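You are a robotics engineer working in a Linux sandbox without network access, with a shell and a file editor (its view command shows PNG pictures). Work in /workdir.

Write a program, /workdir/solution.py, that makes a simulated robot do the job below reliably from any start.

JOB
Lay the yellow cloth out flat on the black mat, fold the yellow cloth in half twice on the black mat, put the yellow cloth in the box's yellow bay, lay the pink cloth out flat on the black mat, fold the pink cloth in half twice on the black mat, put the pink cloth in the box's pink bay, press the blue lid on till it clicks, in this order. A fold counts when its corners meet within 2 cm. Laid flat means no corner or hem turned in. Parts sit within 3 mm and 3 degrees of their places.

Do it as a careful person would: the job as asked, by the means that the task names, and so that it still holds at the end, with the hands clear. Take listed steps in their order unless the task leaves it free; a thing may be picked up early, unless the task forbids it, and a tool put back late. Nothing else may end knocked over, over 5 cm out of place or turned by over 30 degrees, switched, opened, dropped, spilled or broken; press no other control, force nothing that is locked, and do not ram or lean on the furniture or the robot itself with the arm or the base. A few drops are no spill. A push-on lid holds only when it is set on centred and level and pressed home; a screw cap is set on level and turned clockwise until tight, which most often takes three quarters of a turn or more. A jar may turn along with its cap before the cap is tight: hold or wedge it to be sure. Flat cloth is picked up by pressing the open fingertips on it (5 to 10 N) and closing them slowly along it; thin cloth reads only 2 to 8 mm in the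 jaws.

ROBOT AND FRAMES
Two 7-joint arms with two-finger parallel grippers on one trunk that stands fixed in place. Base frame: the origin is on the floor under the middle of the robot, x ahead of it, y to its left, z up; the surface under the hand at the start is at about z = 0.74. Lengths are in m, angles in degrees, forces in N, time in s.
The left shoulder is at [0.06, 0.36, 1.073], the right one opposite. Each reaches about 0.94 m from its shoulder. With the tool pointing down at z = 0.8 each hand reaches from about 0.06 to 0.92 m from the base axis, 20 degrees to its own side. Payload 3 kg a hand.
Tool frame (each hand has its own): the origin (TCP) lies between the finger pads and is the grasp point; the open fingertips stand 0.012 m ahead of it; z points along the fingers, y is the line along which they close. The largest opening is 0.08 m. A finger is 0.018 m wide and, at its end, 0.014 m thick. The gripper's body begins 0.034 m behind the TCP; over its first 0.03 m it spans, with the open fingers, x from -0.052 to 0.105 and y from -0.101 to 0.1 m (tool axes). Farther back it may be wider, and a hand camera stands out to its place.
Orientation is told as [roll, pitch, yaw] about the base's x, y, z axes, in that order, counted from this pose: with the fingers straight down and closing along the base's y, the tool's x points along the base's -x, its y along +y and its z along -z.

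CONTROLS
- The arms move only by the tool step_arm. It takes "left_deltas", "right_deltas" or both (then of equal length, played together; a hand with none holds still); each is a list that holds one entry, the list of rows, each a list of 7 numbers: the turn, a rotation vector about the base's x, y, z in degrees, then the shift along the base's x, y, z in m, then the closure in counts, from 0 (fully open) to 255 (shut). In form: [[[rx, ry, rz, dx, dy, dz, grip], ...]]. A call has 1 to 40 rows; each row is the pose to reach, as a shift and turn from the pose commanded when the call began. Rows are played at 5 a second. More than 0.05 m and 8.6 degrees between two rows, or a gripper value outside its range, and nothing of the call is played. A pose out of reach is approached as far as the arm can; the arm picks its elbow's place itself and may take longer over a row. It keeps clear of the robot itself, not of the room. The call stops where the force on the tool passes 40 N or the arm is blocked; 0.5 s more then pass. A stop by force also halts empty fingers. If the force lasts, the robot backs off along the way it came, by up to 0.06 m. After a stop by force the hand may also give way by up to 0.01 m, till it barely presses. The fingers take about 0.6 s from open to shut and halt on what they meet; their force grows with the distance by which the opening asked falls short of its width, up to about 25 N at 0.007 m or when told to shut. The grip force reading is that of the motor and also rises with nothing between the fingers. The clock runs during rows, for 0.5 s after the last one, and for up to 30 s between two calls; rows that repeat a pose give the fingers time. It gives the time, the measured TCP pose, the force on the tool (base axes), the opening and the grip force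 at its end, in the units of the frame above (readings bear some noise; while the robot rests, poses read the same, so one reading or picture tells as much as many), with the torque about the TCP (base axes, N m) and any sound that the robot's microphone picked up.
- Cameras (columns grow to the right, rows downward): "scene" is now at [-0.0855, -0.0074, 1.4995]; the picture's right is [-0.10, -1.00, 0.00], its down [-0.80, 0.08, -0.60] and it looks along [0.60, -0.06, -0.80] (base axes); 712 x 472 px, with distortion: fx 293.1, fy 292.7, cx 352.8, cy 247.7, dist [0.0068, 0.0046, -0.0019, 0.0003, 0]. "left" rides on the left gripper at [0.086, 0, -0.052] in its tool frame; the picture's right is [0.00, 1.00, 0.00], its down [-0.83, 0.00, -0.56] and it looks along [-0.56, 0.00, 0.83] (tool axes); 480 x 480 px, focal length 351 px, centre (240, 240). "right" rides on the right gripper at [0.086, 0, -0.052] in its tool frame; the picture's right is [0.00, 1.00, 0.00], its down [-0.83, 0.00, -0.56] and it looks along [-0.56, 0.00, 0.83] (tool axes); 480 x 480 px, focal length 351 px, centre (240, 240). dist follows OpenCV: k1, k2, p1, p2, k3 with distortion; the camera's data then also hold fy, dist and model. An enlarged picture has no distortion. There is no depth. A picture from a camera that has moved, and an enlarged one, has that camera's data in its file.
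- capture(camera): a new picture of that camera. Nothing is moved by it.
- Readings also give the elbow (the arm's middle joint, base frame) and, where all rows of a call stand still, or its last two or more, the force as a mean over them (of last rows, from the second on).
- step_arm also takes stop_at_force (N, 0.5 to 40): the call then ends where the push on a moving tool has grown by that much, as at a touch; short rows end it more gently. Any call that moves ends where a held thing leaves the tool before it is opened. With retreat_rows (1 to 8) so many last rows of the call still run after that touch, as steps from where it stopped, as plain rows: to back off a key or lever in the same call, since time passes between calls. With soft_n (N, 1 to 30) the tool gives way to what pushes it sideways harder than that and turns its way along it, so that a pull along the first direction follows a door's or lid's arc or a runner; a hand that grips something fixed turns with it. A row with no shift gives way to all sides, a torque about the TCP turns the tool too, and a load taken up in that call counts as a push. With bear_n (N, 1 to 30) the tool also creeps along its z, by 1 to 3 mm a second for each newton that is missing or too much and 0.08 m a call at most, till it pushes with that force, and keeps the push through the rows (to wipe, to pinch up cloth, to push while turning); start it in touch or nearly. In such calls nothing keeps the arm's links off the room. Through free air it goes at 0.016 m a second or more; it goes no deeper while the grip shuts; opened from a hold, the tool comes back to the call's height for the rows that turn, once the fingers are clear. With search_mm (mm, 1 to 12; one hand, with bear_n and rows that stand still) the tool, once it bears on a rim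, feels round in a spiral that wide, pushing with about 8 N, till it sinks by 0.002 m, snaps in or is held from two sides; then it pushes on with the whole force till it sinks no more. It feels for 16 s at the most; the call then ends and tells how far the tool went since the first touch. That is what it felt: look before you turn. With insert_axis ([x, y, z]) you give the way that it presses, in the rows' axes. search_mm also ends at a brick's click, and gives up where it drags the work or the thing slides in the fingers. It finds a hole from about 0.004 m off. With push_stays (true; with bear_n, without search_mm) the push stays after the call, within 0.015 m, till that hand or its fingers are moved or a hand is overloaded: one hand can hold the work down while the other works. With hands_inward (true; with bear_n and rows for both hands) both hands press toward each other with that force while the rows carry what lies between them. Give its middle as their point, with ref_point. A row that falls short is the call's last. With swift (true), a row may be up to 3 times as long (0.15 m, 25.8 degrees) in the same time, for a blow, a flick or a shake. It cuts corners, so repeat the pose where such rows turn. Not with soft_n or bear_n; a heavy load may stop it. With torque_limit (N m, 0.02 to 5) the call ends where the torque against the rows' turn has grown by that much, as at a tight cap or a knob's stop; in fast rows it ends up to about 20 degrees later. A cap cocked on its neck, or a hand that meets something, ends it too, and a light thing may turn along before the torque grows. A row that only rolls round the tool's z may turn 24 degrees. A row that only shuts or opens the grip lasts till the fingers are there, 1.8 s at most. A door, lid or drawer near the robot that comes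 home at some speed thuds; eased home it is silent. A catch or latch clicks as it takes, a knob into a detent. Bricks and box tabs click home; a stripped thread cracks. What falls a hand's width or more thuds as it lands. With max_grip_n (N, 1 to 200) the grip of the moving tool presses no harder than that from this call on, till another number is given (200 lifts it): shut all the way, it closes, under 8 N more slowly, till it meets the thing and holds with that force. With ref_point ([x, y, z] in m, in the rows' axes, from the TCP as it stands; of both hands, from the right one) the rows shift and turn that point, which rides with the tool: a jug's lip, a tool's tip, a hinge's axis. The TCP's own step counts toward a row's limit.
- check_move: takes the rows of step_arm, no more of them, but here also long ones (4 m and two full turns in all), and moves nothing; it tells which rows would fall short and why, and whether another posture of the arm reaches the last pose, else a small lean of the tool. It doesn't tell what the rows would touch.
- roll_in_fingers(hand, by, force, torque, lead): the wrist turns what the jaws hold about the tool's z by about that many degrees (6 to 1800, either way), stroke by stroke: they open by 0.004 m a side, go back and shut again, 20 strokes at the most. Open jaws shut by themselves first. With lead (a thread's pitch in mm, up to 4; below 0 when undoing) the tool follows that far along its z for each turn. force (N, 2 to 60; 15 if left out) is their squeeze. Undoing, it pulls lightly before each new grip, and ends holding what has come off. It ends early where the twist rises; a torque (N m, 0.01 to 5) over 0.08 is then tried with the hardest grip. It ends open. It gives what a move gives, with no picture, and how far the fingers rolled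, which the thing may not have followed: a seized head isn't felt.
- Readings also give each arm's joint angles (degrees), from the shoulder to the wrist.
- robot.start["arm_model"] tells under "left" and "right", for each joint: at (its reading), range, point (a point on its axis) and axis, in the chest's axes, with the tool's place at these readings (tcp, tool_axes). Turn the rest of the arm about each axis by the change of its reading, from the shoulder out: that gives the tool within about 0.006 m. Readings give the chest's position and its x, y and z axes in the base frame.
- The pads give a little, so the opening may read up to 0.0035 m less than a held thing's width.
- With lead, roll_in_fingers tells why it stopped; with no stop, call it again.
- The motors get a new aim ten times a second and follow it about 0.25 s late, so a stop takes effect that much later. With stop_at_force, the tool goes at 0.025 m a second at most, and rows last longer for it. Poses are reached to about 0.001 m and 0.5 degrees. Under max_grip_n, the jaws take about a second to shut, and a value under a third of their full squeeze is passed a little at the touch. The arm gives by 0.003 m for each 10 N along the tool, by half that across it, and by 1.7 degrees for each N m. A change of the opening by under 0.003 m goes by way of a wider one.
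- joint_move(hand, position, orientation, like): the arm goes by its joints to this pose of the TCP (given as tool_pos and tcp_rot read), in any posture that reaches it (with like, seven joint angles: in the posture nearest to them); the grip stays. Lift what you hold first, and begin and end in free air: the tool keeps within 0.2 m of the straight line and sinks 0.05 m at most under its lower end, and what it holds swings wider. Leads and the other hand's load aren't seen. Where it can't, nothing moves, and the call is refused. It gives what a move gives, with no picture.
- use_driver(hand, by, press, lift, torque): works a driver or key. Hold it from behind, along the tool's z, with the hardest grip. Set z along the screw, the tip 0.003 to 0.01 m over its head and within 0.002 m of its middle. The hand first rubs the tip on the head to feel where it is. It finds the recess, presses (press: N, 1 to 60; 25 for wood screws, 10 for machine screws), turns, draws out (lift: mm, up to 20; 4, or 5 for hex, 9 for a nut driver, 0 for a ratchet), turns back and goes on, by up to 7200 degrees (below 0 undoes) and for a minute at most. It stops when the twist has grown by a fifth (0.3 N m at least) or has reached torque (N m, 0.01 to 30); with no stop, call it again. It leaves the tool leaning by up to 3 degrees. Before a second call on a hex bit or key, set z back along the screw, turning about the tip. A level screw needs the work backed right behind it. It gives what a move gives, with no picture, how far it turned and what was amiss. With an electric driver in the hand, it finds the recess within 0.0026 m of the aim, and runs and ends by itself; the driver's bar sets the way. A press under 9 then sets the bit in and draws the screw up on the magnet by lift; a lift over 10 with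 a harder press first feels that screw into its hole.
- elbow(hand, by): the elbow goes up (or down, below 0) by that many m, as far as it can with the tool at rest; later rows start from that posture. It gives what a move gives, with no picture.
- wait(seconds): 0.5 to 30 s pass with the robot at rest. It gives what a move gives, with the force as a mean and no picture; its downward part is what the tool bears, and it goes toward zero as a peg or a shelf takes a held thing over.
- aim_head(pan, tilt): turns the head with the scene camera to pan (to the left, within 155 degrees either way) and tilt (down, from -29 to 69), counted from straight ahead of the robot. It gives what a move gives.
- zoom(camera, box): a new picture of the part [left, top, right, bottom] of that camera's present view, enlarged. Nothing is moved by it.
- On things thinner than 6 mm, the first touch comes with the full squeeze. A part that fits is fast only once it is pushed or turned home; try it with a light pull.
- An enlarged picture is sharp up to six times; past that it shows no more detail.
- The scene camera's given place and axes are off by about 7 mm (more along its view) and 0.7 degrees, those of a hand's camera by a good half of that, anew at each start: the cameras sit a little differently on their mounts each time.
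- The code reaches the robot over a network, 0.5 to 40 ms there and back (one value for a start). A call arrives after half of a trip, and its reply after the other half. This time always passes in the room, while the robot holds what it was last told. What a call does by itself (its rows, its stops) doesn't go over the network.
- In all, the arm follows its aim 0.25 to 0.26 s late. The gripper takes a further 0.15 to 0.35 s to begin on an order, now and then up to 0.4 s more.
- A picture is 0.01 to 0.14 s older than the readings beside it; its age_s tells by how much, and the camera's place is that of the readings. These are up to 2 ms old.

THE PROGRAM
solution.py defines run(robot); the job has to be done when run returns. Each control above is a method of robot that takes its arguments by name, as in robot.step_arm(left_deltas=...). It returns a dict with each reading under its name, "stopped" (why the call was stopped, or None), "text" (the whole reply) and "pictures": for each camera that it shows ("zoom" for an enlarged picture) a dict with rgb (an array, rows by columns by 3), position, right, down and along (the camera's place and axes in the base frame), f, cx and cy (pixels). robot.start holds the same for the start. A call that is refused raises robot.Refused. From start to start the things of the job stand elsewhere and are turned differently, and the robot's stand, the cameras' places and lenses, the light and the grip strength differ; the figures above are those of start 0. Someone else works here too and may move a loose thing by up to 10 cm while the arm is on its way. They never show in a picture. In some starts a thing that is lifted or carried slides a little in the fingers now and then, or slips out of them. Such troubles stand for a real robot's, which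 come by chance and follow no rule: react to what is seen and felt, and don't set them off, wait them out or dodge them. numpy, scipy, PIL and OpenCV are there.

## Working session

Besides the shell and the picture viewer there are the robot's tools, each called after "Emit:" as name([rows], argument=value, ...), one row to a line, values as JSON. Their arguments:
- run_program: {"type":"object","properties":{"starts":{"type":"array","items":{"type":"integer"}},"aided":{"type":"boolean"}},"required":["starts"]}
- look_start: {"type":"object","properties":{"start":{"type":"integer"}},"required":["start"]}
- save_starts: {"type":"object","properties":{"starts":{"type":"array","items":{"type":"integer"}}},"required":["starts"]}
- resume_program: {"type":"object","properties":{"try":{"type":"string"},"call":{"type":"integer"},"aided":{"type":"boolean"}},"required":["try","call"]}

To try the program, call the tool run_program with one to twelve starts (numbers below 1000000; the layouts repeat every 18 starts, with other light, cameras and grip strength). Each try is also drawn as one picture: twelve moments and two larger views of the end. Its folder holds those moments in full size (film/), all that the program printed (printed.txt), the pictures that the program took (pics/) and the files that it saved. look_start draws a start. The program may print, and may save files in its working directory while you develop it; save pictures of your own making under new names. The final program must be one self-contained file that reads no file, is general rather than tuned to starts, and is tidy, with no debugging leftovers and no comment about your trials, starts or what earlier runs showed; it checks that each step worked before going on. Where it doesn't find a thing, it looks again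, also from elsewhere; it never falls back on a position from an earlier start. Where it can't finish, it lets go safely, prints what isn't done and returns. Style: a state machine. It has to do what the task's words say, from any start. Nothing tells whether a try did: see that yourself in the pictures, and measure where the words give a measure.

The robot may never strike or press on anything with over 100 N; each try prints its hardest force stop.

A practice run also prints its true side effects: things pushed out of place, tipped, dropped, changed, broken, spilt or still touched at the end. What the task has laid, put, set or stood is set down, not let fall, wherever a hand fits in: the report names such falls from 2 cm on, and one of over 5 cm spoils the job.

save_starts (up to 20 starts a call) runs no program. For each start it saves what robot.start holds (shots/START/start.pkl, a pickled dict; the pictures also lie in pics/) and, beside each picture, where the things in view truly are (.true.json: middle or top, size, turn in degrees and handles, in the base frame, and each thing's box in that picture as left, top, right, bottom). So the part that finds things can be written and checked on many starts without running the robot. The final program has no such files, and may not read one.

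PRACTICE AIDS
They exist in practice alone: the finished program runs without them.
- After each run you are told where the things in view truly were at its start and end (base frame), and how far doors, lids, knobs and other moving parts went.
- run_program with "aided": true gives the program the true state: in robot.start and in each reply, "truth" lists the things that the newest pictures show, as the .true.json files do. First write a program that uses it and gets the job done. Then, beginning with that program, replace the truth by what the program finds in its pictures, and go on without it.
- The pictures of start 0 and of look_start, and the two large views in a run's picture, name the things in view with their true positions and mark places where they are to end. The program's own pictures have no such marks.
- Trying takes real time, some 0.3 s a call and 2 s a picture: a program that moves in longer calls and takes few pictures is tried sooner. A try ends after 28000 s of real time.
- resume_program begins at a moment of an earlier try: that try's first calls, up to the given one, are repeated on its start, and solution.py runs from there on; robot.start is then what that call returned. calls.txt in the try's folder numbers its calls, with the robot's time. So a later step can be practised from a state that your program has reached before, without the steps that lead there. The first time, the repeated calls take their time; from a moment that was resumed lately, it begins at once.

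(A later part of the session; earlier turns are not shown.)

```bash
cd /workdir/dev; cat p5_hands.py
```

```text
# ---------------------------------------------------------------- getting about and looking

class Explorer:
    """Moves through free air and finds the things of the job."""

    def __init__(self, robot):
        self.robot = robot
        self.arms, self.eyes = Arms(robot), Eyes(robot)
        self.table = None

    def go_to(self, goals, rest=0):
        """Move through free air; a hand without a goal stands aside."""
        arms = self.arms
        low = {h: arms.shifted(h, dz=max(0.835 - arms.aim[h][2], 0.0)) for h in HANDS}
        goals = {h: goals[h] if h in goals else parked(h) for h in HANDS}
        if max(dist(goals[h][:3], arms.aim[h][:3]) + dist(goals[h][3:], arms.aim[h][3:]) / 300 for h in HANDS) > 0.006:
            rise = [low] if min(arms.aim[h][2] for h in HANDS) < 0.82 else []
            arms.travel(ways_of(rise + route(low, goals)), rest)

    def pictures_from(self, stance):
        """The hand cameras' views from these poses, with the fingers open."""
        self.arms.gap = {h: OPEN for h in HANDS}
        self.go_to(stance, rest=2)
        return [self.eyes.capture(hand) for hand in stance]

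    def look_down(self, place, z, yaw=0.0):
        """The right hand's view of a place from high above it."""
        eye = np.array([*place, z + 0.36])
        return self.pictures_from({"right": vantage("right", eye, [*place, z], wrap(yaw, 180))})[0]

    def views_around(self):
        """Views of the table from ever new places."""
        self.go_to({}, rest=2)
        yield self.eyes.capture("scene")
        for x, y in itertools.product((0.5, 0.75), (0.35, 0.0, -0.35)):
            hand = "left" if y >= 0 else "right"
            eye = np.array([x - 0.05, y + SIDE[hand] * 0.08, 1.2])
            yield self.pictures_from({hand: vantage(hand, eye, [x, y, TABLE_Z])})[0]
        self.go_to({})
        for pan in (30, -30, 0):
            self.robot.aim_head(pan=pan, tilt=52)
            yield self.eyes.capture("scene")

    def search(self, name, spot, inspect, hint=None):
        """What `inspect` makes of the hinted place, or else of a place that `spot` finds in a wider view."""
        guesses = itertools.chain([hint], map(spot, self.views_around()))
        for guess in guesses:
            found = None if guess is None else inspect(guess)
            if found is not None:
                return found
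        raise Mishap(f"the {name} is not in sight")

    def find_mat(self):
        """The mat, measured from five places that also calibrate the cameras."""
        def inspect(mat):
            (x, y), target = mat.centre, [*mat.centre, MAT_Z]
            self.go_to({})
            views = [self.eyes.zoom_on(self.eyes.capture("scene"), with_height(mat.corners(0.04), MAT_Z))]
            views += self.pictures_from({h: aimed([min(x - 0.02, 0.58), y + SIDE[h] * 0.26, MAT_Z + 0.36], target,
                                                  -SIDE[h] * 90) for h in HANDS})
            views += self.pictures_from(side_by_side(mat.centre))
            return calibrate(self.eyes, views, mat)

        return self.search("black mat", spot_mat, inspect)

    def find_box(self, hint=None):
        def inspect(guess):
            view = self.look_down(guess.centre, RIM_Z, guess.yaw)
            guess = spot_box(view)
            if guess is None:
                return None
            fine = self.eyes.zoom_on(view, with_height(guess.corners(0.02), RIM_Z))
            trace("save", "box", dict(whole=view, fine=fine))  # DEV
            return fit_outline(fine, guess, RIM_Z, bright_line, (0.014, 0.004))

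        return self.search("box", spot_box, inspect, hint)

    def find_lid(self, hint=None):
        def inspect(guess):
            view = self.look_down(guess.centre, LID_SIGHT_Z, guess.yaw)
            guess = spot_lid(view)
            trace("save", "lid", dict(whole=view))  # DEV
            seen = guess and fit_outline(view, guess, LID_SIGHT_Z, end_of_blue, (0.03, 0.004))
            return seen and Lid(view, seen)

        return self.search("lid", spot_lid, inspect, hint)

    def find_cloth(self, colour, hint=None):
        sight = self.search(f"{colour} cloth", lambda view: spot_cloth(view, colour),
                            lambda place: self.look_at(colour, place), hint)
        self.table.clutter = sight.clutter()
        return sight

    def look_at(self, colour, place):
        """The cloth near a place, seen from two sides; None if it is not wholly in view."""
        aside = place[1] - self.table.mat.centre[1]
        if abs(aside) < 0.15:
            stances = [side_by_side(place)]
        else:
            hand = "left" if aside > 0 else "right"
            stances = [{hand: vantage(hand, np.array([place[0], place[1] + dy, MAT_Z + 0.34]), [*place, MAT_Z])}
                       for dy in (-0.1, 0.1)]
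        views = []
        for stance in stances:
            for whole in self.pictures_from(stance):
                mask = cloth_mask(whole, colour, (whole.eye[2] - MAT_Z) / whole.focal[0])
                if mask is None or mask.sum() < 2000 or mask.sum() > mask[2:-2, 2:-2].sum():
                    return None
                views.append(self.eyes.sharpen(whole, mask))
        trace("save", "sight", dict(views=views, colour=colour, mat=self.table.mat, box=self.table.box))  # DEV
        return Sight(views, colour)


def side_by_side(place):
    """Poses from which both hands look at a place between them."""
    return {h: aimed([min(place[0], 0.52), place[1] + SIDE[h] * 0.14, MAT_Z + 0.38], [*place, MAT_Z]) for h in HANDS}


# ---------------------------------------------------------------- handling a cloth

CLOTH_GRIP_N = 9
PRESS_N = 5
FOLD_GAP = 0.034
HEM_GAP = 0.064
BARED = (0.007, 0.0115)
HEM_CLEARANCE = 0.003
STRIP_LEAN = 22
BEND_ALLOWANCE = 0.003
FINGERTIPS = (130, 200, 350, 420)
LANDING_LEAN = 16
FIRST_FOLD_YAW = 50
SECOND_FOLD_YAW = -45


class ClothHandler(Explorer):
    """Pinches, spreads, folds and stows a cloth."""

    def set_jaws(self, gaps):
        self.arms.set_gap(gaps, max_grip_n=CLOTH_GRIP_N if self.holding() else 200)

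    def holding(self):
        return [h for h in HANDS if self.arms.gap[h] == 0 and self.arms.width(h) > 0.001]

    # ---- taking hold and letting go

    def touch_down(self, hands, push=PRESS_N):
        arms = self.arms
        for _ in range(4):
            arms.play({h: [arms.aim[h]] * 3 for h in hands}, bear_n=push)
            if all(arms.force(h)[2] > push / 3 for h in hands):
                return

    def set_fingertips(self, poses, push=PRESS_N):
        self.arms.move({h: [drawn_back(p, d) for d in (0.024, 0.012, 0.005)] for h, p in poses.items()})
        self.touch_down(poses, push)

    def work_jaws(self, hands, gap, push=PRESS_N):
        """Close or open the fingers while their tips press on the cloth."""
        arms = self.arms
        for _ in range(4):
            if arms.play({h: [arms.aim[h]] for h in hands}, {h: [gap] for h in hands},
                         bear_n=push, max_grip_n=CLOTH_GRIP_N * push / PRESS_N):
                break

    def close_on_cloth(self, hands):
        """Close the pressed fingertips along the cloth, and lift a little to feel what stays in them."""
        arms = self.arms
        self.work_jaws(hands, 0.0)
        trace("widths", [arms.width(h) for h in hands])  # DEV
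        thick = [h for h in hands if arms.width(h) > 0.006]
        if thick:
            arms.play({h: [arms.aim[h]] * 5 for h in thick}, bear_n=2, max_grip_n=2 * CLOTH_GRIP_N)
            trace("widths+", [arms.width(h) for h in hands])  # DEV
        lifted = {h: arms.shifted(h, dz=0.014) for h in hands}
        arms.move(lifted, rest=2) or arms.move(lifted, rest=2)
        trace("lifted", [arms.width(h) for h in hands])  # DEV

    def pinch(self, poses, gaps, deeper):
        """Pinch the cloth up at these poses; a hand that comes up empty tries once more, shifted by `deeper`."""
        arms = self.arms
        self.set_jaws(gaps)
        self.go_to({h: above(p, 0.075) for h, p in poses.items()})
        self.set_fingertips(poses)
        self.close_on_cloth(poses)
        empty = [h for h in poses if h not in self.holding()]
        if empty:
            again = {h: poses[h] + [*deeper[h], 0, 0, 0, 0] for h in empty}
            arms.move({h: above(again[h], 0.04) for h in empty})
            self.set_jaws({h: gaps[h] + 0.008 for h in empty})
            self.set_fingertips(again)
            self.close_on_cloth(empty)
        if any(h not in self.holding() for h in poses):
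            raise Mishap("a pinch came up empty")

    def carry(self, stages, **options):
        """Move through these stages with the cloth in hand."""
        arms, hands = self.arms, list(stages[0])
        for _ in range(3):
            done = arms.move(ways_of(stages), **options)
            if any(h not in self.holding() for h in hands):
                raise Mishap("the cloth slipped from a hand")
            if done:
                return
            stages = stages[int(np.argmin([dist(s[hands[0]][:3], arms.aim[hands[0]][:3]) for s in stages])):]
        raise Mishap(arms.reply["stopped"] or "a pose was out of reach")

    def release(self, hands, gap=0.036):
        arms = self.arms
        arms.set_gap({h: gap for h in hands})
        arms.move({h: [arms.shifted(h, dz=0.015), arms.shifted(h, dz=0.08)] for h in hands})

    def put_down(self):
        """After a mishap: lay whatever cloth is still held on the mat, let go and rise."""
        arms, hands = self.arms, self.holding()
        if hands and max(arms.aim[h][2] for h in hands) > PINCH_Z + 0.03:
            for h in set(HANDS) - set(hands):
                arms.move({h: [arms.shifted(h, dz=0.05), parked(h)]})
            middle = np.mean([arms.aim[h][:2] for h in hands], 0)
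            way = unit(np.mean([SHOULDER[h][:2] for h in hands], 0) - self.table.mat.centre)
            top = 1.09 if len(hands) == 1 else 1.0
            for place, z in ((middle, top), (self.table.mat.centre - 0.18 * way, top),
                             (self.table.mat.centre + 0.13 * way, PINCH_Z + 0.008)):
                shift = place - np.mean([arms.aim[h][:2] for h in hands], 0)
                stage = {h: within_reach(h, pose(arms.aim[h][:2] + shift, z, arms.aim[h][5])) for h in hands}
                arms.move(stage) or arms.move(stage)
        arms.set_gap({h: max(arms.gap[h], 0.036) for h in HANDS})
        arms.move({h: arms.shifted(h, dz=max(0.86 - arms.aim[h][2], 0.0)) for h in HANDS})

    # ---- laying flat

    def shake(self, hands, heights):
        arms = self.arms
        arms.play({h: [arms.shifted(h, dz=dz) for dz in heights] for h in hands}, swift=True)

    def drag(self, hand, grip, tip):
        """Lift the cloth by one tip and trail it across the mat."""
        _, hang, laid = self.table.plan_trail(hand, grip.yaw, tip.out)
        self.pinch({hand: pose(grip.xy, PINCH_Z, grip.yaw)}, {hand: grip.gap}, {hand: -0.012 * tip.out})
        lifted = within_reach(hand, pose(grip.xy * 0.8 + hang[:2] * 0.2, 1.05, grip.yaw))
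        self.carry([{hand: lifted}, {hand: hang}], step=0.07, turn=16, swift=True)
        self.shake([hand], (0.07, -0.03, 0.07, -0.03, 0.07, 0, 0, 0))
        self.carry([{hand: above(laid, 0.008)}, {hand: laid}])
        self.release([hand])

    def stretch(self, pair, limit=0.31):
        """Draw the hands apart till the cloth is taut between them."""
        arms = self.arms
        line = arms.aim["left"][:3] - arms.aim["right"][:3]
        grow = unit(line) * (limit - np.linalg.norm(line)) / 2
        arms.move({h: arms.shifted(h, *(SIDE[h] * grow)) for h in HANDS}, step=0.01, stop_at_force=1.5)
        pair.span = dist(arms.aim["left"][:2], arms.aim["right"][:2]) - 0.003
        trace("span", pair.span)  # DEV
        if len(self.holding()) < 2:
            raise Mishap("the cloth slipped from a hand")

    def spread(self, pair, way, body, gentle):
        """Lift the cloth by two tips, stretch it, shake it out and trail it along the mat."""
        table, grips, yaw = self.table, pair.grips, self.table.mat.yaw
        forward = way * direction(yaw)
        end = table.landing_for(pair, way)
        self.pinch(pair.pinches(), {h: grips[h].gap for h in HANDS},
                   {h: 0.01 * unit(body - grips[h].xy) for h in HANDS})
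        pair.span -= 0.003
        self.carry(pair.swing(end - TRAIL * forward, yaw, (0.1, 0.27)))
        self.stretch(pair)
        wider = table.landing_for(pair, way)
        end = table.mat.at([0.03 * way, 0.03]) if wider is None else wider
        if not gentle:
            self.carry([pair.at(end - TRAIL * forward, yaw, 0.27)])
            self.shake(HANDS, (0.06, -0.02, 0.06, -0.02, 0.04, 0, 0))
        last = [pair.at(end + forward * ahead, yaw, height) for ahead, height in ((0.012, 0.035), (0.0, 0.008))]
        self.carry([pair.at(end - TRAIL * forward, yaw, 0.245),
                    *({h: leaned(p, forward, LANDING_LEAN) for h, p in stage.items()} for stage in last)])
        self.release(HANDS)

    def slide(self, first, last, gap=0.0, push=4):
        """Press the fingertips on the cloth and draw it along."""
        arms = self.arms
        self.set_jaws({h: gap for h in first})
        self.go_to({h: above(p, 0.06) for h, p in first.items()})
        self.set_fingertips(first, push)
        for _ in range(3):
            if arms.move({h: above(p, arms.aim[h][2] - p[2]) for h, p in last.items()}, step=0.008, bear_n=push):
                break
        arms.move({h: [arms.shifted(h, dz=0.015), arms.shifted(h, dz=0.07)] for h in first})

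    def sweep(self, hand, p, out):
        """Hold the cloth down with one finger while the other opens along it and turns a folded corner out."""
        arms = self.arms
        self.set_jaws({hand: 0.0})
        self.go_to({hand: above(p, 0.06)})
        self.set_fingertips({hand: leaned(p, out, 1.5)})
        gaps = list(np.linspace(0, OPEN, 11)[1:])
        arms.play({hand: [arms.shifted(hand, *(out * gap / 2)) for gap in gaps]}, {hand: gaps}, bear_n=PRESS_N)
        arms.move({hand: [arms.shifted(hand, dz=0.015), arms.shifted(hand, dz=0.07)]})

    # ---- folding

    def gather_ridge(self, poses, gap):
        """Gather the cloth at both ends of a line across it; whether both hands hold a clean ridge."""
        arms = self.arms
        self.set_jaws({h: gap for h in HANDS})
        self.go_to({h: above(p, 0.075) for h, p in poses.items()})
        self.set_fingertips(poses)
        self.close_on_cloth(HANDS)
        return all(0.001 < arms.width(h) < 0.016 for h in HANDS)

    def ungather(self, poses, gap):
        """Spread a gathered ridge out again."""
        self.arms.move({h: above(p, 0.005) for h, p in poses.items()})
        self.touch_down(HANDS)
        self.work_jaws(HANDS, gap)
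        self.arms.move({h: drawn_back(self.arms.aim[h], 0.03) for h in HANDS})

    def hang_fold(self, pair, gap, centre, yaw, way, run_up):
        """Lift the pinched middle line so that the cloth's halves hang, and trail them down on the mat."""
        arms, half, ridge = self.arms, CLOTH_SIZE / 2, gap / 2
        forward, top = way * direction(yaw), half - ridge + 0.032
        end = centre + forward * (half / 2 - ridge + 0.011)
        self.carry([pair.at(pair.centre, pair.yaw, top)], step=0.03)
        trace("hang", self)  # DEV
        self.carry(pair.swing(end - forward * (top + run_up), yaw, (top, top))[1:], rest=3)
        self.carry([pair.at(end - forward * short, yaw, height)
                    for short, height in ((run_up - 0.025, 0.028), (0.002, 0.016), (0.0, 0.008))], step=0.025)
        arms.set_gap({h: 0.024 for h in HANDS})
        arms.move({h: [arms.shifted(h, *(forward * ahead), up)
                       for ahead, up in ((ridge - 0.011, 0.01), (ridge - 0.002, 0.03), (ridge, 0.08))] for h in HANDS})

    def fold_square(self, sight):
        """Halve the flat cloth; the strip comes to lie aslant, with its open side to the left."""
        left, right = sight.side_middles(0)
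        across = unit(left - right)
        pair = Pair({"left": Grip(left - across * 0.012), "right": Grip(right + across * 0.012)})
        if not self.gather_ridge(pair.pinches(), FOLD_GAP):
            self.ungather(pair.pinches(), FOLD_GAP)
            raise Mishap("the cloth's middle was not pinched up")
        self.hang_fold(pair, FOLD_GAP, self.table.mat.centre + [0, 0.008], FIRST_FOLD_YAW, -1, run_up=0.04)

    def bare_lower_hem(self, colour, hem, inward):
        """Shift the middle of the strip's upper hem till the fingertips have just room on the lower layer."""
        yaw, extra = wrap(heading(inward), about=-90), 0.003
        for _ in range(6):
            whole = self.pictures_from({"left": aimed([*(hem - inward * 0.04), MAT_Z + 0.17], [*hem, MAT_Z], yaw)})[0]
            close = self.eyes.zoom_on(whole, with_height(Rectangle(hem, yaw, (0.06, 0.11)).corners(), MAT_Z))
            upper, square, bared = bared_hem(close, colour, hem, inward)
            hem = upper - inward * bared.mean()
            trace("bared", bared, round(wrap(heading(square) - yaw), 1))  # DEV
            if bared.min() > BARED[0] and bared.mean() < BARED[1]:
                return upper, square
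            push = np.mean(BARED) - bared.min() + extra if bared.min() <= BARED[0] else BARED[0] - bared.mean()
            extra += 0.001
            first, last = ({"left": trailing(upper + inward * (0.004 + d), yaw, inward, 10)} for d in (0.0, push))
            self.slide(first, last, gap=HEM_GAP)
        raise Mishap("the strip's lower hem does not come free")

    def fold_strip(self, sight):
        """Halve the strip; the packet comes to lie with this fold toward the box."""
        hem, spine = sight.side_middles(FIRST_FOLD_YAW - 90)
        inward = unit(spine - hem)
        spare = -BEND_ALLOWANCE * perp(inward)
        upper, square = self.bare_lower_hem(sight.colour, hem + spare, inward)
        pair = Pair({"left": Grip(upper - square * HEM_CLEARANCE), "right": Grip(spine - inward * 0.012 + spare)},
                    {"left": wrap(heading(square) - heading(inward)), "right": 0.0}, STRIP_LEAN)
        gathered = self.gather_ridge(pair.pinches(), HEM_GAP)
        trace("own", self, "left")  # DEV
        if not gathered or hem_left_lying(self.eyes.zoom("left", FINGERTIPS), sight.colour):
            self.ungather(pair.pinches(), HEM_GAP)
            raise Mishap("the strip's lower layer was not pinched up")
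        self.hang_fold(pair, HEM_GAP, self.table.mat.centre + [0.005, 0.01], SECOND_FOLD_YAW, 1, run_up=0.07)

    # ---- stowing

    def scoop(self, point, out, yaw, reach=0.028, clear=0.005):
        """Hold the packet down with one finger while the other sweeps in under its edge."""
        arms, gap, push = self.arms, reach + clear, 6
        p = leaned(pose(point - out * (reach - clear) / 2, PINCH_Z + 0.004, yaw), -out, 3)
        self.set_jaws({"right": gap})
        self.go_to({"right": above(p, 0.07)})
        self.set_fingertips({"right": p}, push)
        start = arms.aim["right"]
        for _ in range(3):
            gaps = [g for g in np.linspace(gap, 0, 7)[1:] if g < arms.width("right") - 0.002] or [0.0]
            rows = [start + [*(-out * (gap - g) / 2), 0, 0, 0, 0] for g in gaps]
            if arms.play({"right": rows}, {"right": gaps}, bear_n=push, max_grip_n=2 * CLOTH_GRIP_N):
                break
        arms.play({"right": [arms.aim["right"]] * 2})
        trace("scooped", arms.width("right"))  # DEV
        if "right" not in self.holding():
            raise Mishap("the packet's edge was missed")

    def stow(self, sight, colour):
        """Draw the packet by the middle of its last fold over the box's wall and into the bay."""
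        arms = self.arms
        packet = Rectangle.around(sight.edge, SECOND_FOLD_YAW)
        out = packet.axes[0]
        self.scoop(sight.edge_toward(packet.centre, out), out, wrap(heading(out) + 90, 180))
        self.carry([{"right": p} for p in self.table.plan_stow(arms.aim["right"], out, colour)], step=0.025)
        arms.set_gap({"right": 0.02})
        arms.move({"right": [arms.shifted("right", dz=0.015), arms.shifted("right", dz=0.08)]})

    def fetch(self, sight):
        """Pinch the cloth up wherever there is room for the fingers, and bring it to the mat."""
        arms, box = self.arms, self.table.box
        inside = -np.min([bay_of(box, colour).outside(sight.cells) for colour in BAY_PLACE], 0)
        room = np.maximum(box.outside(sight.cells), inside)
        depth = sight.grid.read(ndimage.distance_transform_edt(sight.cover), sight.cells) * sight.grid.cell
        place = sight.cells[np.argmax(np.minimum(room, 0.045) * 3 + np.minimum(depth, 0.04))]
        hand = "left" if place[1] > self.table.mat.centre[1] else "right"
        p = within_reach(hand, pose(place, PINCH_Z, wrap(box.yaw, 180)))
        self.set_jaws({hand: PINCH_GAP})
        self.go_to({hand: above(p, 0.1)})
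        arms.move({hand: above(p, -0.004)}, step=0.02, stop_at_force=3)
        self.touch_down([hand])
        self.close_on_cloth([hand])
        if hand not in self.holding():
            raise Mishap("a pinch came up empty")
        self.carry([{hand: within_reach(hand, pose(place, 1.09, p[5]))}])
        self.put_down()


# ---------------------------------------------------------------- handling the lid

HANDLE_GAP = 0.06
HANDLE_WIDTH = (0.015, 0.026)
CARRY_Z = 0.82
LID_PRESS_N = 30


class LidHandler(Explorer):
    """Takes the lid by its handle and presses it on the box."""

    def holds_lid(self):
        return self.arms.gap["right"] == 0 and HANDLE_WIDTH[0] < self.arms.width("right") < HANDLE_WIDTH[1]

    def take_lid(self, lid):
        arms = self.arms
        grasp = pose(lid.centre, lid.plate_z + TIP, lid.yaw)
        arms.set_gap({"right": HANDLE_GAP}, max_grip_n=200)
        self.go_to({"right": above(grasp, 0.12)}, rest=2)
        if not lid.still_there(self.eyes.capture("right")):
            raise Mishap("the lid has been moved")
        arms.go({"right": above(grasp, 0.04)})
        arms.move({"right": above(grasp, 0.008)}, step=0.01, stop_at_force=3)
        arms.move({"right": arms.shifted("right", dz=-0.016)}, step=0.002, stop_at_force=3)
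        arms.move({"right": arms.shifted("right", dz=0.003)})
        arms.play({"right": [arms.aim["right"]] * 3}, {"right": [0.0] * 3})
        if not self.holds_lid():
            raise Mishap("the lid's handle was missed")

    def carry_lid(self, place, yaw):
        """Carry the lid just over the height of the box's rim and lower it till it touches."""
        arms = self.arms
        lifted = arms.shifted("right", dz=max(CARRY_Z - arms.aim["right"][2], 0.01))
        over = pose(place, CARRY_Z, wrap(yaw, 180))
        arms.go({"right": [lifted, over]}, step=0.03, rest=3)
        if not self.holds_lid():
            raise Mishap("the lid slipped from the hand")
        arms.move({"right": pose(place, PLATE_Z + TIP - 0.004, over[5])}, step=0.005, stop_at_force=6)

    def press_lid_on(self):
        """Set the lid on the box and feel it home; whether it clicked."""
        arms, box = self.arms, self.table.box
        arms.heard = ""
        self.carry_lid(box.centre, box.yaw)
        if arms.aim["right"][2] > RIM_Z + TIP:
            arms.play({"right": [arms.aim["right"]] * 6}, bear_n=LID_PRESS_N, search_mm=3)
        trace("heard", arms.heard, arms.aim["right"])  # DEV
        return "snap" in arms.heard or "click" in arms.heard

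    def leave_lid(self):
        arms = self.arms
        arms.set_gap({"right": HANDLE_GAP})
        arms.move({"right": arms.shifted("right", dz=0.06)})

    def lay_lid_aside(self):
        self.carry_lid(self.table.mat.centre, self.table.box.yaw)
        self.leave_lid()


class Worker(ClothHandler, LidHandler):
    """All the robot's skills."""
```

```bash
cd /workdir/dev; cat p6_judge.py p8_run.py p9_draw.py xt.py; cat log.sh show.sh mont.py load.py
```

```text
# ---------------------------------------------------------------- judging a cloth and choosing the next move

def side_lengths(corners):
    return np.linalg.norm(corners - np.roll(corners, 1, 0), axis=1)


def lies_on(mat, sight):
    return mat.outside(sight.edge).max() < -0.002


def is_flat(sight):
    """Whether the cloth shows as a whole square with four real corners."""
    if sight.area < 0.055:
        return False
    tips = sight.corners_by(0)
    corners = np.array([tip.xy for tip in tips])
    sides = side_lengths(corners)
    stray = np.min([np.abs(cross(unit(corners[k] - corners[k - 1]), sight.edge - corners[k])) for k in range(4)], 0)
    skew = abs(dist(corners[0], corners[2]) - dist(corners[1], corners[3]))
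    trace("   flat? stray, sides, skew", stray.max(), sides, skew, np.array([t.belief for t in tips]).round(2))  # DEV
    return (stray.max() < 0.007 and np.ptp(sides) < 0.01 and sides.min() > 0.24 and skew < 0.015
            and min(tip.belief for tip in tips) > 0.3)


def is_strip(sight):
    """Whether the outline is that of a cloth folded once, corner on corner."""
    width, length = sorted(sight.rectangle.size)
    return 0.118 < width < 0.137 and 0.245 < length < 0.27 and sight.area > 0.9 * width * length


def is_packet(sight):
    """Whether the outline is that of a cloth folded twice, corner on corner."""
    size = sight.rectangle.size
    return 0.115 < size.min() and size.max() < 0.14 and sight.area > 0.85 * size.prod()


def choose_slide(table, sight):
    """The slide that promises to smooth the cloth most, or None."""
    options = []
    for belief, a, b in sight.edges():
        plan = belief > 0.4 and dist(a.xy, b.xy) > 0.22 and table.plan_slide(sight, a, b)
        if plan:
            first, last = (np.mean([poses[h][:2] for h in HANDS], 0) for poses in plan)
            shortfall = CLOTH_SIZE - sight.area / dist(a.xy, b.xy)
            options.append((belief + 8 * dist(first, last) + 10 * shortfall - abs(plan[0]["left"][5] + 90) / 200, plan))
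    return max(options, key=lambda option: option[0])[1] if options else None


def choose_sweep(table, sight):
    """For a cloth that is flat but for one turned corner: (hand, pose, way out), or None."""
    corner, depth = sight.missing_corner() if sight.area > 0.061 else (None, 0.0)
    if not 0.006 < depth < 0.032:
        return None
    trace("ear", corner, depth)  # DEV
    out = unit(corner - sight.centre)
    plan = table.plan_sweep(corner, out, depth)
    return plan and (*plan, out)


def choose_spread(table, sight, tried, turn_over):
    """The two tips most likely to be the ends of one hem, as (pair, way), or None."""
    options = [(belief, a, b) for belief, a, b in sight.edges() if dist(a.xy, b.xy) > 0.125]
    options += [(np.interp(dist(a.xy, b.xy), [0.24, 0.32], [0.15, 0.3]), a, b)
                for a, b in itertools.combinations(sight.tips, 2) if dist(a.xy, b.xy) > 0.24]
    options = [(value * (0.35 if was_tried(a, tried) and was_tried(b, tried) else 1.0), a, b) for value, a, b in options]
    best, chosen = 0.0, None
    for value, a, b in sorted(options, key=lambda option: -option[0])[:6]:
        plan = value >= max(best, 0.15) and table.plan_spread(sight, a, b, turn_over)
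        if plan and value * (1.1 - 0.07 * plan[0]) > best:
            best, chosen = value * (1.1 - 0.07 * plan[0]), plan[1:]
    return chosen


def choose_drag(table, sight, tried):
    """The tip most likely to be a corner, as (hand, grip, tip), or None."""
    def promise(tip):
        return tip.belief + 2 * dist(tip.xy, sight.centre) - 0.7 * was_tried(tip, tried)

    for tip in sorted(sight.tips, key=promise, reverse=True):
        plan = table.plan_drag(sight, tip)
        if plan:
            return (*plan, tip)
    return None


def was_tried(tip, places):
    return any(dist(tip.xy, place) < 0.055 for place in places)


# ---------------------------------------------------------------- the job

class Job:
    """The state machine: each state does or checks one step and names the next state."""

    MOST_PASSES = {"survey": 3, "begin_cloth": 3, "flatten": 70, "fold_once": 10, "check_strip": 20, "fold_again": 12,
                   "check_packet": 20, "stow": 8, "check_bay": 10, "close_box": 8, "check_lid": 4}
    AFTER_MISHAP = {"fold_once": "flatten", "fold_again": "check_strip", "stow": "check_packet"}

    def __init__(self, robot):
        self.robot = robot
        self.worker = Worker(robot)
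        self.cloths = ["yellow", "pink"]
        self.closed = False
        self.passes = collections.Counter()
        self.sight = None
        self.place = None
        self.lid = None
        self.record = Record()

    def run(self, state="survey"):
        while state:
            self.passes[state] += 1
            if self.passes[state] > self.MOST_PASSES[state]:
                break
            try:
                trace("STATE", state, self.passes[state], "t", round(self.worker.arms.reply["time_s"]))  # DEV
                state = getattr(self, state)()
            except (Mishap, self.robot.Refused) as trouble:
                print(f"{state}: {trouble}")
                self.let_go()
                state = self.AFTER_MISHAP.get(state, state)
        self.report()

    def let_go(self):
        """Set down whatever is held and raise the hands."""
        worker, self.sight = self.worker, None
        self.record.mishaps += 1
        try:
            if not self.cloths and worker.holds_lid():
                worker.lay_lid_aside()
            worker.put_down()
        except (Mishap, self.robot.Refused) as trouble:
            print(f"letting go: {trouble}")

    def report(self):
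        undone = [f"folding the {colour} cloth and putting it in its bay" for colour in self.cloths]
        undone += [] if self.closed else ["pressing the lid on"]
        print("Not done: " + "; ".join(undone) if undone else "Done: both cloths are folded and boxed, the lid is on.")

    def look(self):
        """Look at the cloth in work, first where it is expected."""
        place, self.place = self.worker.table.mat.centre if self.place is None else self.place, None
        self.sight = self.worker.find_cloth(self.cloths[0], place)
        trace("look", self.sight)  # DEV
        return self.sight

    # ---- the states

    def survey(self):
        worker = self.worker
        worker.table = Table(worker.find_mat(), None)
        worker.table.box = worker.find_box()
        trace("state", worker)  # DEV
        return "begin_cloth"

    def begin_cloth(self):
        self.record = Record()
        self.sight = self.worker.find_cloth(self.cloths[0])
        return "flatten"

    def flatten(self):
        """One move toward a flat cloth on the mat."""
        worker, table, record = self.worker, self.worker.table, self.record
        sight, self.sight = self.sight or self.look(), None
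        if is_flat(sight) and lies_on(table.mat, sight):
            self.sight, self.record = sight, Record()
            trace("img", "flat", draw_sight(sight))  # DEV
            return "fold_once"
        self.place = sight.centre
        if sweep := record.sweeps < 2 and choose_sweep(table, sight):
            trace("img", "sweep", draw_sight(sight, [Grip(sweep[1][:2], sweep[1][5])], gap=0.0))  # DEV
            record.sweeps += 1
            worker.sweep(*sweep)
        elif slide := record.worth_sliding(sight.area) and choose_slide(table, sight):
            trace("img", "slide", draw_sight(sight, [Grip(p[:2], p[5]) for poses in slide for p in poses.values()], gap=0.0))  # DEV
            record.slides.append(sight.area)
            worker.slide(*slide)
        else:
            self.lay_anew(sight)
        self.place = None
        return "flatten"

    def lay_anew(self, sight):
        """Lift the cloth by the best hold that it offers, and lay it on the mat."""
        worker, table, record = self.worker, self.worker.table, self.record
        turn_over, tried = record.sweeps > 0, [] if record.slides else record.tried
        record.slides, record.sweeps = [], 0
        in_box = table.box.outside(sight.cells).min() < -0.01
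        if spread := not in_box and choose_spread(table, sight, tried, turn_over):
            trace("img", "spread", draw_sight(sight, list(spread[0].grips.values()), edges=list(sight.edges())))  # DEV
            record.tried = [grip.xy for grip in spread[0].grips.values()]
            worker.spread(*spread, sight.centre, gentle=sight.area > 0.048 and not turn_over)
            record.tried = [worker.arms.aim[h][:2] for h in HANDS]
        elif drag := not in_box and choose_drag(table, sight, tried):
            trace("img", "drag", draw_sight(sight, [drag[1]], edges=list(sight.edges())))  # DEV
            record.tried = [drag[1].xy]
            worker.drag(*drag)
            record.tried = [worker.arms.aim[drag[0]][:2]]
        else:
            trace("img", "fetch", draw_sight(sight))  # DEV
            worker.fetch(sight)

    def fold_once(self):
        self.worker.fold_square(self.sight)
        return "check_strip"

    def check_strip(self):
        sight = self.look()
        trace("shape", "strip", sight)  # DEV
        good = is_strip(sight) and lies_on(self.worker.table.mat, sight)
        return "fold_again" if good and self.record.mishaps < 3 else "flatten"

    def fold_again(self):
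        self.worker.fold_strip(self.sight)
        self.record = Record()
        return "check_packet"

    def check_packet(self):
        sight = self.look()
        trace("shape", "packet", sight)  # DEV
        good = is_packet(sight) and lies_on(self.worker.table.mat, sight)
        return "stow" if good and self.record.mishaps < 4 else "flatten"

    def stow(self):
        worker = self.worker
        trace("corner", worker, self.sight.centre, Rectangle.around(self.sight.edge, SECOND_FOLD_YAW).corners()[1])  # DEV
        worker.table.box = worker.find_box(worker.table.box)
        worker.stow(self.sight, self.cloths[0])
        self.sight = None
        return "check_bay"

    def check_bay(self):
        worker, colour = self.worker, self.cloths[0]
        worker.table.box = worker.find_box(worker.table.box)
        bay = bay_of(worker.table.box, colour)
        view = worker.look_down(bay.centre, FLOOR_Z, bay.yaw)
        trace("inbay", worker, view, bay)  # DEV
        if not lies_in_bay(view, bay, colour):
            self.place = bay.centre
            return "flatten"
        self.cloths.pop(0)
        self.passes.clear()
        return "begin_cloth" if self.cloths else "close_box"

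    def close_box(self):
        worker = self.worker
        self.lid = worker.find_lid(self.lid)
        trace("lid", self.lid.centre, self.lid.yaw, self.lid.plate_z)  # DEV
        if self.lid.plate_z > PLATE_Z + 0.012:
            worker.take_lid(self.lid)
            raise Mishap("the lid lies askew on something")
        worker.table.box = worker.find_box(worker.table.box)
        worker.take_lid(self.lid)
        if not worker.press_lid_on():
            raise Mishap("the lid did not click")
        worker.leave_lid()
        return "check_lid"

    def check_lid(self):
        worker = self.worker
        self.lid = worker.find_lid(worker.table.box)
        trace("lid off", self.lid.centre - worker.table.box.centre, wrap(self.lid.yaw - worker.table.box.yaw, 180), self.lid.plate_z)  # DEV
        if abs(self.lid.plate_z - HOME_PLATE_Z) > 0.008:
            return "close_box"
        self.closed = True
        worker.go_to({})
        return None


class Record:
    """What has been tried on the cloth since its last step forward."""

    def __init__(self):
        self.tried = []
        self.slides = []
        self.sweeps = 0
        self.mishaps = 0

    def worth_sliding(self, area):
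        """Whether the cloth is open enough for a slide, and the slides so far have helped."""
        gaining = not self.slides or (len(self.slides) < 3 and area > min(self.slides[-1] + 0.001, 0.061))
        return area > 0.047 and gaining and self.sweeps < 2


def run(robot):
    Job(robot).run()


def draw_sight(sight, marks=(), centre=None, half=0.2, cell=0.0008, edges=(), gap=None):
    grid = Grid(sight.centre if centre is None else centre, half, cell)
    v = sight.views[1]
    im = v.from_above(grid, MAT_Z + 0.005).copy()
    at = lambda t, d=0.0: grid.pixels(v.raised(t.xy + t.out * d, MAT_Z + t.height, MAT_Z + 0.005))
    for i, t in enumerate(sight.tips):
        p, q = at(t), at(t, 0.02)
        col = (0, 255, 0) if t.belief > 0.5 else (0, 200, 255)
        cv2.line(im, tuple((p + (q - p) * 0.15).astype(int)), tuple((p + (q - p) * 0.5).astype(int)), col, 1)
        cv2.putText(im, "%d" % min(99, t.belief * 100), tuple((q + [-9, 5]).astype(int)), 0, 0.5, col, 1, cv2.LINE_AA)
    for k, (val, a, b) in enumerate(sorted(edges, key=lambda e: -e[0])[:2]):
        col = [(0, 0, 255), (255, 255, 255)][k]
        cv2.line(im, tuple(at(a).astype(int)), tuple(at(b).astype(int)), col, 1, cv2.LINE_AA)
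        cv2.putText(im, "%d" % (val * 100), tuple(((at(a) + at(b)) / 2).astype(int)), 0, 0.7, col, 2, cv2.LINE_AA)
    for m in marks:
        for k in (1, -1):
            q = Rectangle(m.xy + k * direction(m.yaw + 90) * ((m.gap if gap is None else gap) / 2 + 0.007), m.yaw, (0.018, 0.014))
            cv2.polylines(im, [grid.pixels(q.corners()).astype(np.int32)], True, (255, 0, 0) if m.pressed else (255, 0, 255), 1, cv2.LINE_AA)
    cv2.putText(im, "%d" % (sight.area * 1e4), (5, grid.size - 8), 0, 0.8, (0, 255, 255), 2, cv2.LINE_AA)
    return im

S1 = {'error': {'scene': [0.00363, -0.00203, -0.00473, 0.00492, -0.01028, -0.00313], 'left': [0.00041, 0.00279, 0.00433, -0.00357, -0.00256, 0.0067], 'right': [-0.00196, 0.0035, -0.00182, -0.00126, 0.0037, -0.00985]}, 'mat': [0.544, 0.0705, 0.31], 'box': [0.555, -0.205, 0.0]}
S0 = {'error': {'scene': [-0.0063, -0.00619, -0.00329, 0.01815, 0.00926, 0.01978], 'left': [-0.00043, -0.00214, 0.00124, -0.00494, -0.00038, -0.00154], 'right': [-0.0039, -0.0004, 0.00313, -0.00106, 0.00121, 0.0051]}, 'mat': [0.4454, 0.0194, -0.48], 'box': [0.455, -0.254, -0.49]}
S4 = {'error': {'scene': [0.00132, -0.00994, -0.00424, -0.0001, -0.00843, -0.00048], 'left': [0.00081, 0.00146, -6e-05, -0.00612, 0.00415, -0.00239], 'right': [-0.00317, -0.0028, 0.00219, 0.00191, 0.00336, 0.0007]}, 'mat': [0.6454, 0.069, 0.14], 'box': [0.655, -0.2058, 0.13]}
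_W = [0]
def resume(robot, state, cloths):
    job = Job(robot); w = job.worker
    w.eyes.error = {k: np.array(v) for k, v in state["error"].items()}
    w.table = Table(Rectangle(state["mat"][:2], state["mat"][2], (MAT_SIZE, MAT_SIZE)), Rectangle(state["box"][:2], state["box"][2], BOX_SIZE))
    job.cloths = list(cloths)
    return job, w
def own(w, h, n=""):
    _W[0] += 1; _write("%02d_w%02d%s" % (_N[0], _W[0], n), w.eyes.capture(h).rgb)
def near_view(w, target, z=0.76, half=0.1):
    if not hasattr(w, "scene"): w.scene = w.eyes.capture("scene")
    _W[0] += 1; _write("%02d_w%02d" % (_N[0], _W[0]), w.eyes.zoom_on(w.scene, with_height(Rectangle(target, 0, (2 * half, 2 * half)).corners(), z)).rgb)
def side_view(w, c, az, h="left", elev=25, d=0.2, half=0.075, z=0.748):
    eye = np.array([*(c + direction(az) * d * math.cos(math.radians(elev))), z + d * math.sin(math.radians(elev))])
    w.pictures_from({h: aimed(eye, [*c, z], wrap(az + 180, 360, -SIDE[h] * 45))})
    v = w.eyes.capture(h); v = w.eyes.zoom_on(v, with_height(np.array([c + perp(direction(az)) * half, c - perp(direction(az)) * half]), z))
    _W[0] += 1; _write("%02d_w%02d" % (_N[0], _W[0]), v.rgb[::-1, ::-1][120:360])
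def tips_pic(w, n=""):
    _W[0] += 1; _write("%02d_w%02d%s" % (_N[0], _W[0], n), w.eyes.zoom("left", [150, 270, 330, 450]).rgb[:330])
def land(w, job, lean=22, back=0.10, tilt=0, views=True):
    arms = w.arms
    pair = Pair({h: Grip(arms.aim[h][:2]) for h in HANDS}, lean=lean)
    half = CLOTH_SIZE / 2; yaw = SECOND_FOLD_YAW; forward = direction(yaw); centre = w.table.mat.centre + [0.01, 0.0]
    w.carry([pair.at(pair.centre, pair.yaw, half + 0.015)], step=0.03); own(w, "left"); print("hang", [arms.width(h) for h in HANDS])
    start = centre - forward * (half / 2 + back)
    w.carry(pair.swing(start, yaw, (half + 0.015,) * 2)[1:], rest=3)
    w.carry([{h: leaned(p, -forward, tilt) for h, p in pair.at(centre + forward * (half / 2 - a), yaw, z).items()} for a, z in ((0.055, 0.03), (0.02, 0.018), (0.006, 0.008))], step=0.025)
    own(w, "left")
    arms.set_gap({h: 0.03 for h in HANDS}); own(w, "left")
    arms.move({h: [arms.shifted(h, *(forward * 0.012), 0.012), arms.shifted(h, *(forward * 0.02), 0.08)] for h in HANDS})
    s = job.look(); trace("shape", "packet", s); print("call", w.arms.reply["time_s"])
    r = Rectangle.around(s.edge, SECOND_FOLD_YAW)
    if views: side_view(w, r.at([0, 0.06]), 45)
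#!/bin/bash
grep -v '^   \. \|^saved\|RESTORE\|^ *\.$\|^ *$\|^spot\|^calib\|^outline\|^span\|^lifted\|^widths+\|^lies_at' $1/printed.txt | sed -E 's/STATE flatten [0-9]+ t/F/; s/STATE //; s/ +area 0\.0([0-9]{3}) \[([0-9. ]+)\] yaw.*fill ([0-9.]+) at.*/a\1/; s/flat\? stray, sides, skew/f?/; s/widths/w/; s/0\.00?//g' | cut -c1-${2:-70} | tr '\n' ';' | tr -s ' ' | cut -c1-${3:-5000}; echo
grep 'STOP\|out of reach' $1/printed.txt | grep -v 'as much as\|has grown\|passed its limit at [1-6] N\|passed its limit at 1.5' | sed 's/the readings are.*//; s/approached as far as the arm can//; s/g[0-9]* //g; s/stopped in//; s/the force on the tool passed its limit//' | cut -c1-230 | head -${4:-6}
#!/bin/bash
# show.sh cols h [dir] [exclude regex]
d=${3:-$(ls -d ../runs/* | tail -1)}; echo $d; ./log.sh $d; python3 mont.py $1 $2 $(ls -tr $d/*.jpg | grep -v "${4:-_hem}"); date
import sys, cv2, numpy as np, glob, os
def mont(files, out, cols=3, h=480, label=True):
    ims = []
    for f in files:
        im = cv2.imread(f) if isinstance(f, str) else f
        im = cv2.resize(im, (int(im.shape[1] * h / im.shape[0]), h), interpolation=cv2.INTER_AREA)
        if label and isinstance(f, str): cv2.putText(im, os.path.basename(f)[:-4], (4, 16), 0, 0.5, (0, 255, 0), 1)
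        ims.append(im)
    rows = [np.hstack(ims[i:i + cols]) for i in range(0, len(ims), cols)]
    W = max(r.shape[1] for r in rows)
    cv2.imwrite(out, np.vstack([np.pad(r, ((0, 0), (0, W - r.shape[1]), (0, 0))) for r in rows]))
if __name__ == '__main__':
    mont([f for f in sys.argv[3:] if os.path.exists(f)], '/workdir/dev/m.png', int(sys.argv[1]), int(sys.argv[2]))
import pickle, cv2, numpy as np
import lib
def load(path):
    def back(o):
        if isinstance(o, tuple) and len(o) == 2 and o[0] == 'View':
            v = lib.View.__new__(lib.View); v.__dict__.update(o[1]); v.rgb = cv2.imdecode(v.rgb, 1); return v
        if isinstance(o, tuple) and len(o) == 2 and o[0] == 'Rect':
            v = lib.Rectangle.__new__(lib.Rectangle); v.__dict__.update(o[1]); return v
        if isinstance(o, (list, tuple)): return [back(i) for i in o]
        if isinstance(o, dict): return {k: back(v) for k, v in o.items()}
        return o
    return back(pickle.load(open(path, 'rb')))
def show(im, name='m'): cv2.imwrite(f'/workdir/dev/{name}.png', im[..., ::-1] if im.ndim == 3 else im)
```

```bash
cd /workdir/dev; ls ../runs | tail -5; d=$(ls -d ../runs/075*22*); ./log.sh $d 90 9000; ls $d/*.jpg | wc -l; rm -f m.png; python3 mont.py 8 240 $(ls -tr $d/*.jpg | grep -v "_hem" | head -40)
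```

```text
072_start1
073_start1
074_start4
075_start18
075_start22
survey 1 t 0;begin_cloth 1 t 13;F 21; drag 2;w [75];F 48;a291; spread 3;w [33, ];w [25];F 91;a307; spread 4;w [03, 26];w [01];flatten: a pinch came up empty;F 121;a312; spread 5;w [152, 107];w [4];F 164;a273; spread 6;w [48, 27];F 199;a296; spread 7;w [24, 3];F 231;a540; slide 8;F 247;a641; f? 119 [0.238, 0.2555, 0.2542, 0.2552] 23 [5, 0.96, 0.97, 0.95];ear [0.7735, 0.2024] 83; sweep 9;F 262;a640; f? 124 [0.2392, 0.2539, 0.254, 0.2547] 14 [6, 0.96, 0.97, 0.95];ear [0.7742, 0.2045] 89; sweep 10;F 279;a639; f? 124 [0.236, 0.2528, 0.2535, 0.2541] 31 [5, 0.97, 0.97, 0.96]; spread 11;w [26, 3];F 307;a538; slide 12;F 324;a555; f? 104 [0.2531, 0.2141, 0.2442, 0.216] 124 [0.65, 2, 0.96, 0.65]; slide 13;F 340;a551; f? 107 [0.2563, 0.2133, 0.2456, 0.215] 72 [0.82, 3, 0.96, 0.85]; spread 14;w [76, 8];F 369;a485; slide 15;F 387;a538; slide 16;F 404;a543; spread 17;w [84, 7];F 434;a486; slide 18;F 452;a533; slide 19;F 468;a544; slide 20;F 484;a567; f? 141 [0.2492, 0.2049, 0.2414, 0.2358] 124 [0.77, 3, 0.95, 0.39]; spread 21;w [2, 37];F 513;a566; f? 165 [0.2482, 0.2116, 0.24, 0.2206] 55 [0.75, 2, 0.74, 0.87]; slide 22;F 529;a636; f? 149 [0.2504, 0.2327, 0.2511, 0.2479] 92 [0.83, 4, 0.95, 0.92];ear [0.5086, 0.1908] 147; sweep 23;F 545;a636; f? 87 [0.2497, 0.2439, 0.2496, 0.2467] 37 [0.82, 0.81, 0.94, 0.9];ear [0.5096, 0.1895] 76; sweep 24;F 560;a632; f? 88 [0.25, 0.2436, 0.2469, 0.2474] 61 [0.88, 0.8, 0.95, 0.91]; spread 25;w [105, 28];F 592;a545; slide 26;F 609;a539; spread 27;w [11, 114];F 637;a550; f? 103 [0.2431, 0.2024, 0.258, 0.2159] 16 [0.15, 3, 0.13, 0.95]; slide 28;F 656;a650; f? 64 [0.2535, 0.2487, 0.256, 0.2507] 35 [0.82, 0.97, 0.95, 0.94]; flat 29;fold_once 1 t 658;w [26, 24];check_strip 1 t 682;a325;fold_again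 1 t 685;bared [09, 23] -0.6;bared [45, 79] -1.8;bared [61, 94] -1.8;bared [65, 99] -1.9;bared [77, 112] -2.0;w [49, 96];cusp 0.4208;check_packet 1 t 749;a161;stow 1 t 752;scooped 24;check_bay 1 t 785;bay 0.9791 [np.float64(-7985419275827382)];begin_cloth 1 t 790;F 796; drag 35;w [141];F 824;a162; spread 36;w [16, 28];F 858;a243; spread 37;w [25, 64];F 890;a463; spread 38;w [25, 31];F 919;a508; spread 39;w [24, 99];F 950;a459; spread 40;w [28, 31];F 983;a574; f? 211 [0.2547, 0.2184, 0.2424, 0.2015] 141 [0.6, 0.95, 0.76, 0.84]; slide 41;F 1000;a631; f? 69 [0.2421, 0.2523, 0.2487, 0.2468] [0.95, 0.97, 0.77, 0.36];ear [0.7595, -646] 95; slide 42;F 1016;a639; f? 68 [0.2425, 0.2537, 0.2528, 0.2489] 31 [0.95, 0.97, 0.82, 0.26];ear [0.739, -657] 76; slide 43;F 1031;a643; f? 73 [0.2422, 0.2531, 0.2534, 0.2493] 2 [0.95, 0.96, 0.81, 0.35];ear [0.7144, -739] 76; spread 44;w [26, 24];F 1061;a540; slide 45;F 1078;a649; f? 42 [0.2555, 0.2532, 0.2517, 0.2485] 5 [0.96, 0.97, 0.89, 0.91]; flat 46;fold_once 1 t 1080;w [27, ];fold_once: the cloth's middle was not pinched up;F 1101;a610; f? 43 [0.2527, 0.2278, 0.253, 0.2424] 7 [0.89, 0.95, 0.91, 0.93]; slide 47;F 1119;a650; f? 39 [0.2522, 0.2533, 0.2544, 0.2502] 52 [0.96, 0.95, 0.89, 0.87]; flat 48;fold_once 2 t 1122;w [29, 26];check_strip 1 t 1148;a314;fold_again 1 t 1152;bared [11, 07] -2.5;bared [55, 5] -2.5;bared [59, 56] -2.6;bared [61, 59] -2.8;bared [72, 62] -2.2;bared [9, 81] -2.2;w [39, 3];cusp 917;check_packet 1 t 1226;a167;F 1229; drag 50;w [63];F 1256;a126; drag 51;w [28];F 1289;a251; spread 52;w [32, 35];F 1320;MISHAP sim time cap;

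   . t=137.9 r242 L [0.694, 0.22, 0.754] [0, 0, -114] F[1, 0, 1] w0.0271 R [0.601, 0.089, 0.757] [0, 0, 46] F[0, 0, 2] w0.0196 {'bear_n': 5, 'max_grip_n': 9.0} STOP: row 1 (left hand):  at 40 N (
   . t=1027.3 r2518 L [0.508, 0.183, 0.76] [14, 0, -90] F[0, 1, 1] w0.0000 R [0.51, -0.041, 0.759] [-15, 0, 90] F[-1, 0, 2] w0.0000 {'bear_n': 4} STOP: row 2 (left hand):  at 40 N (
66
```

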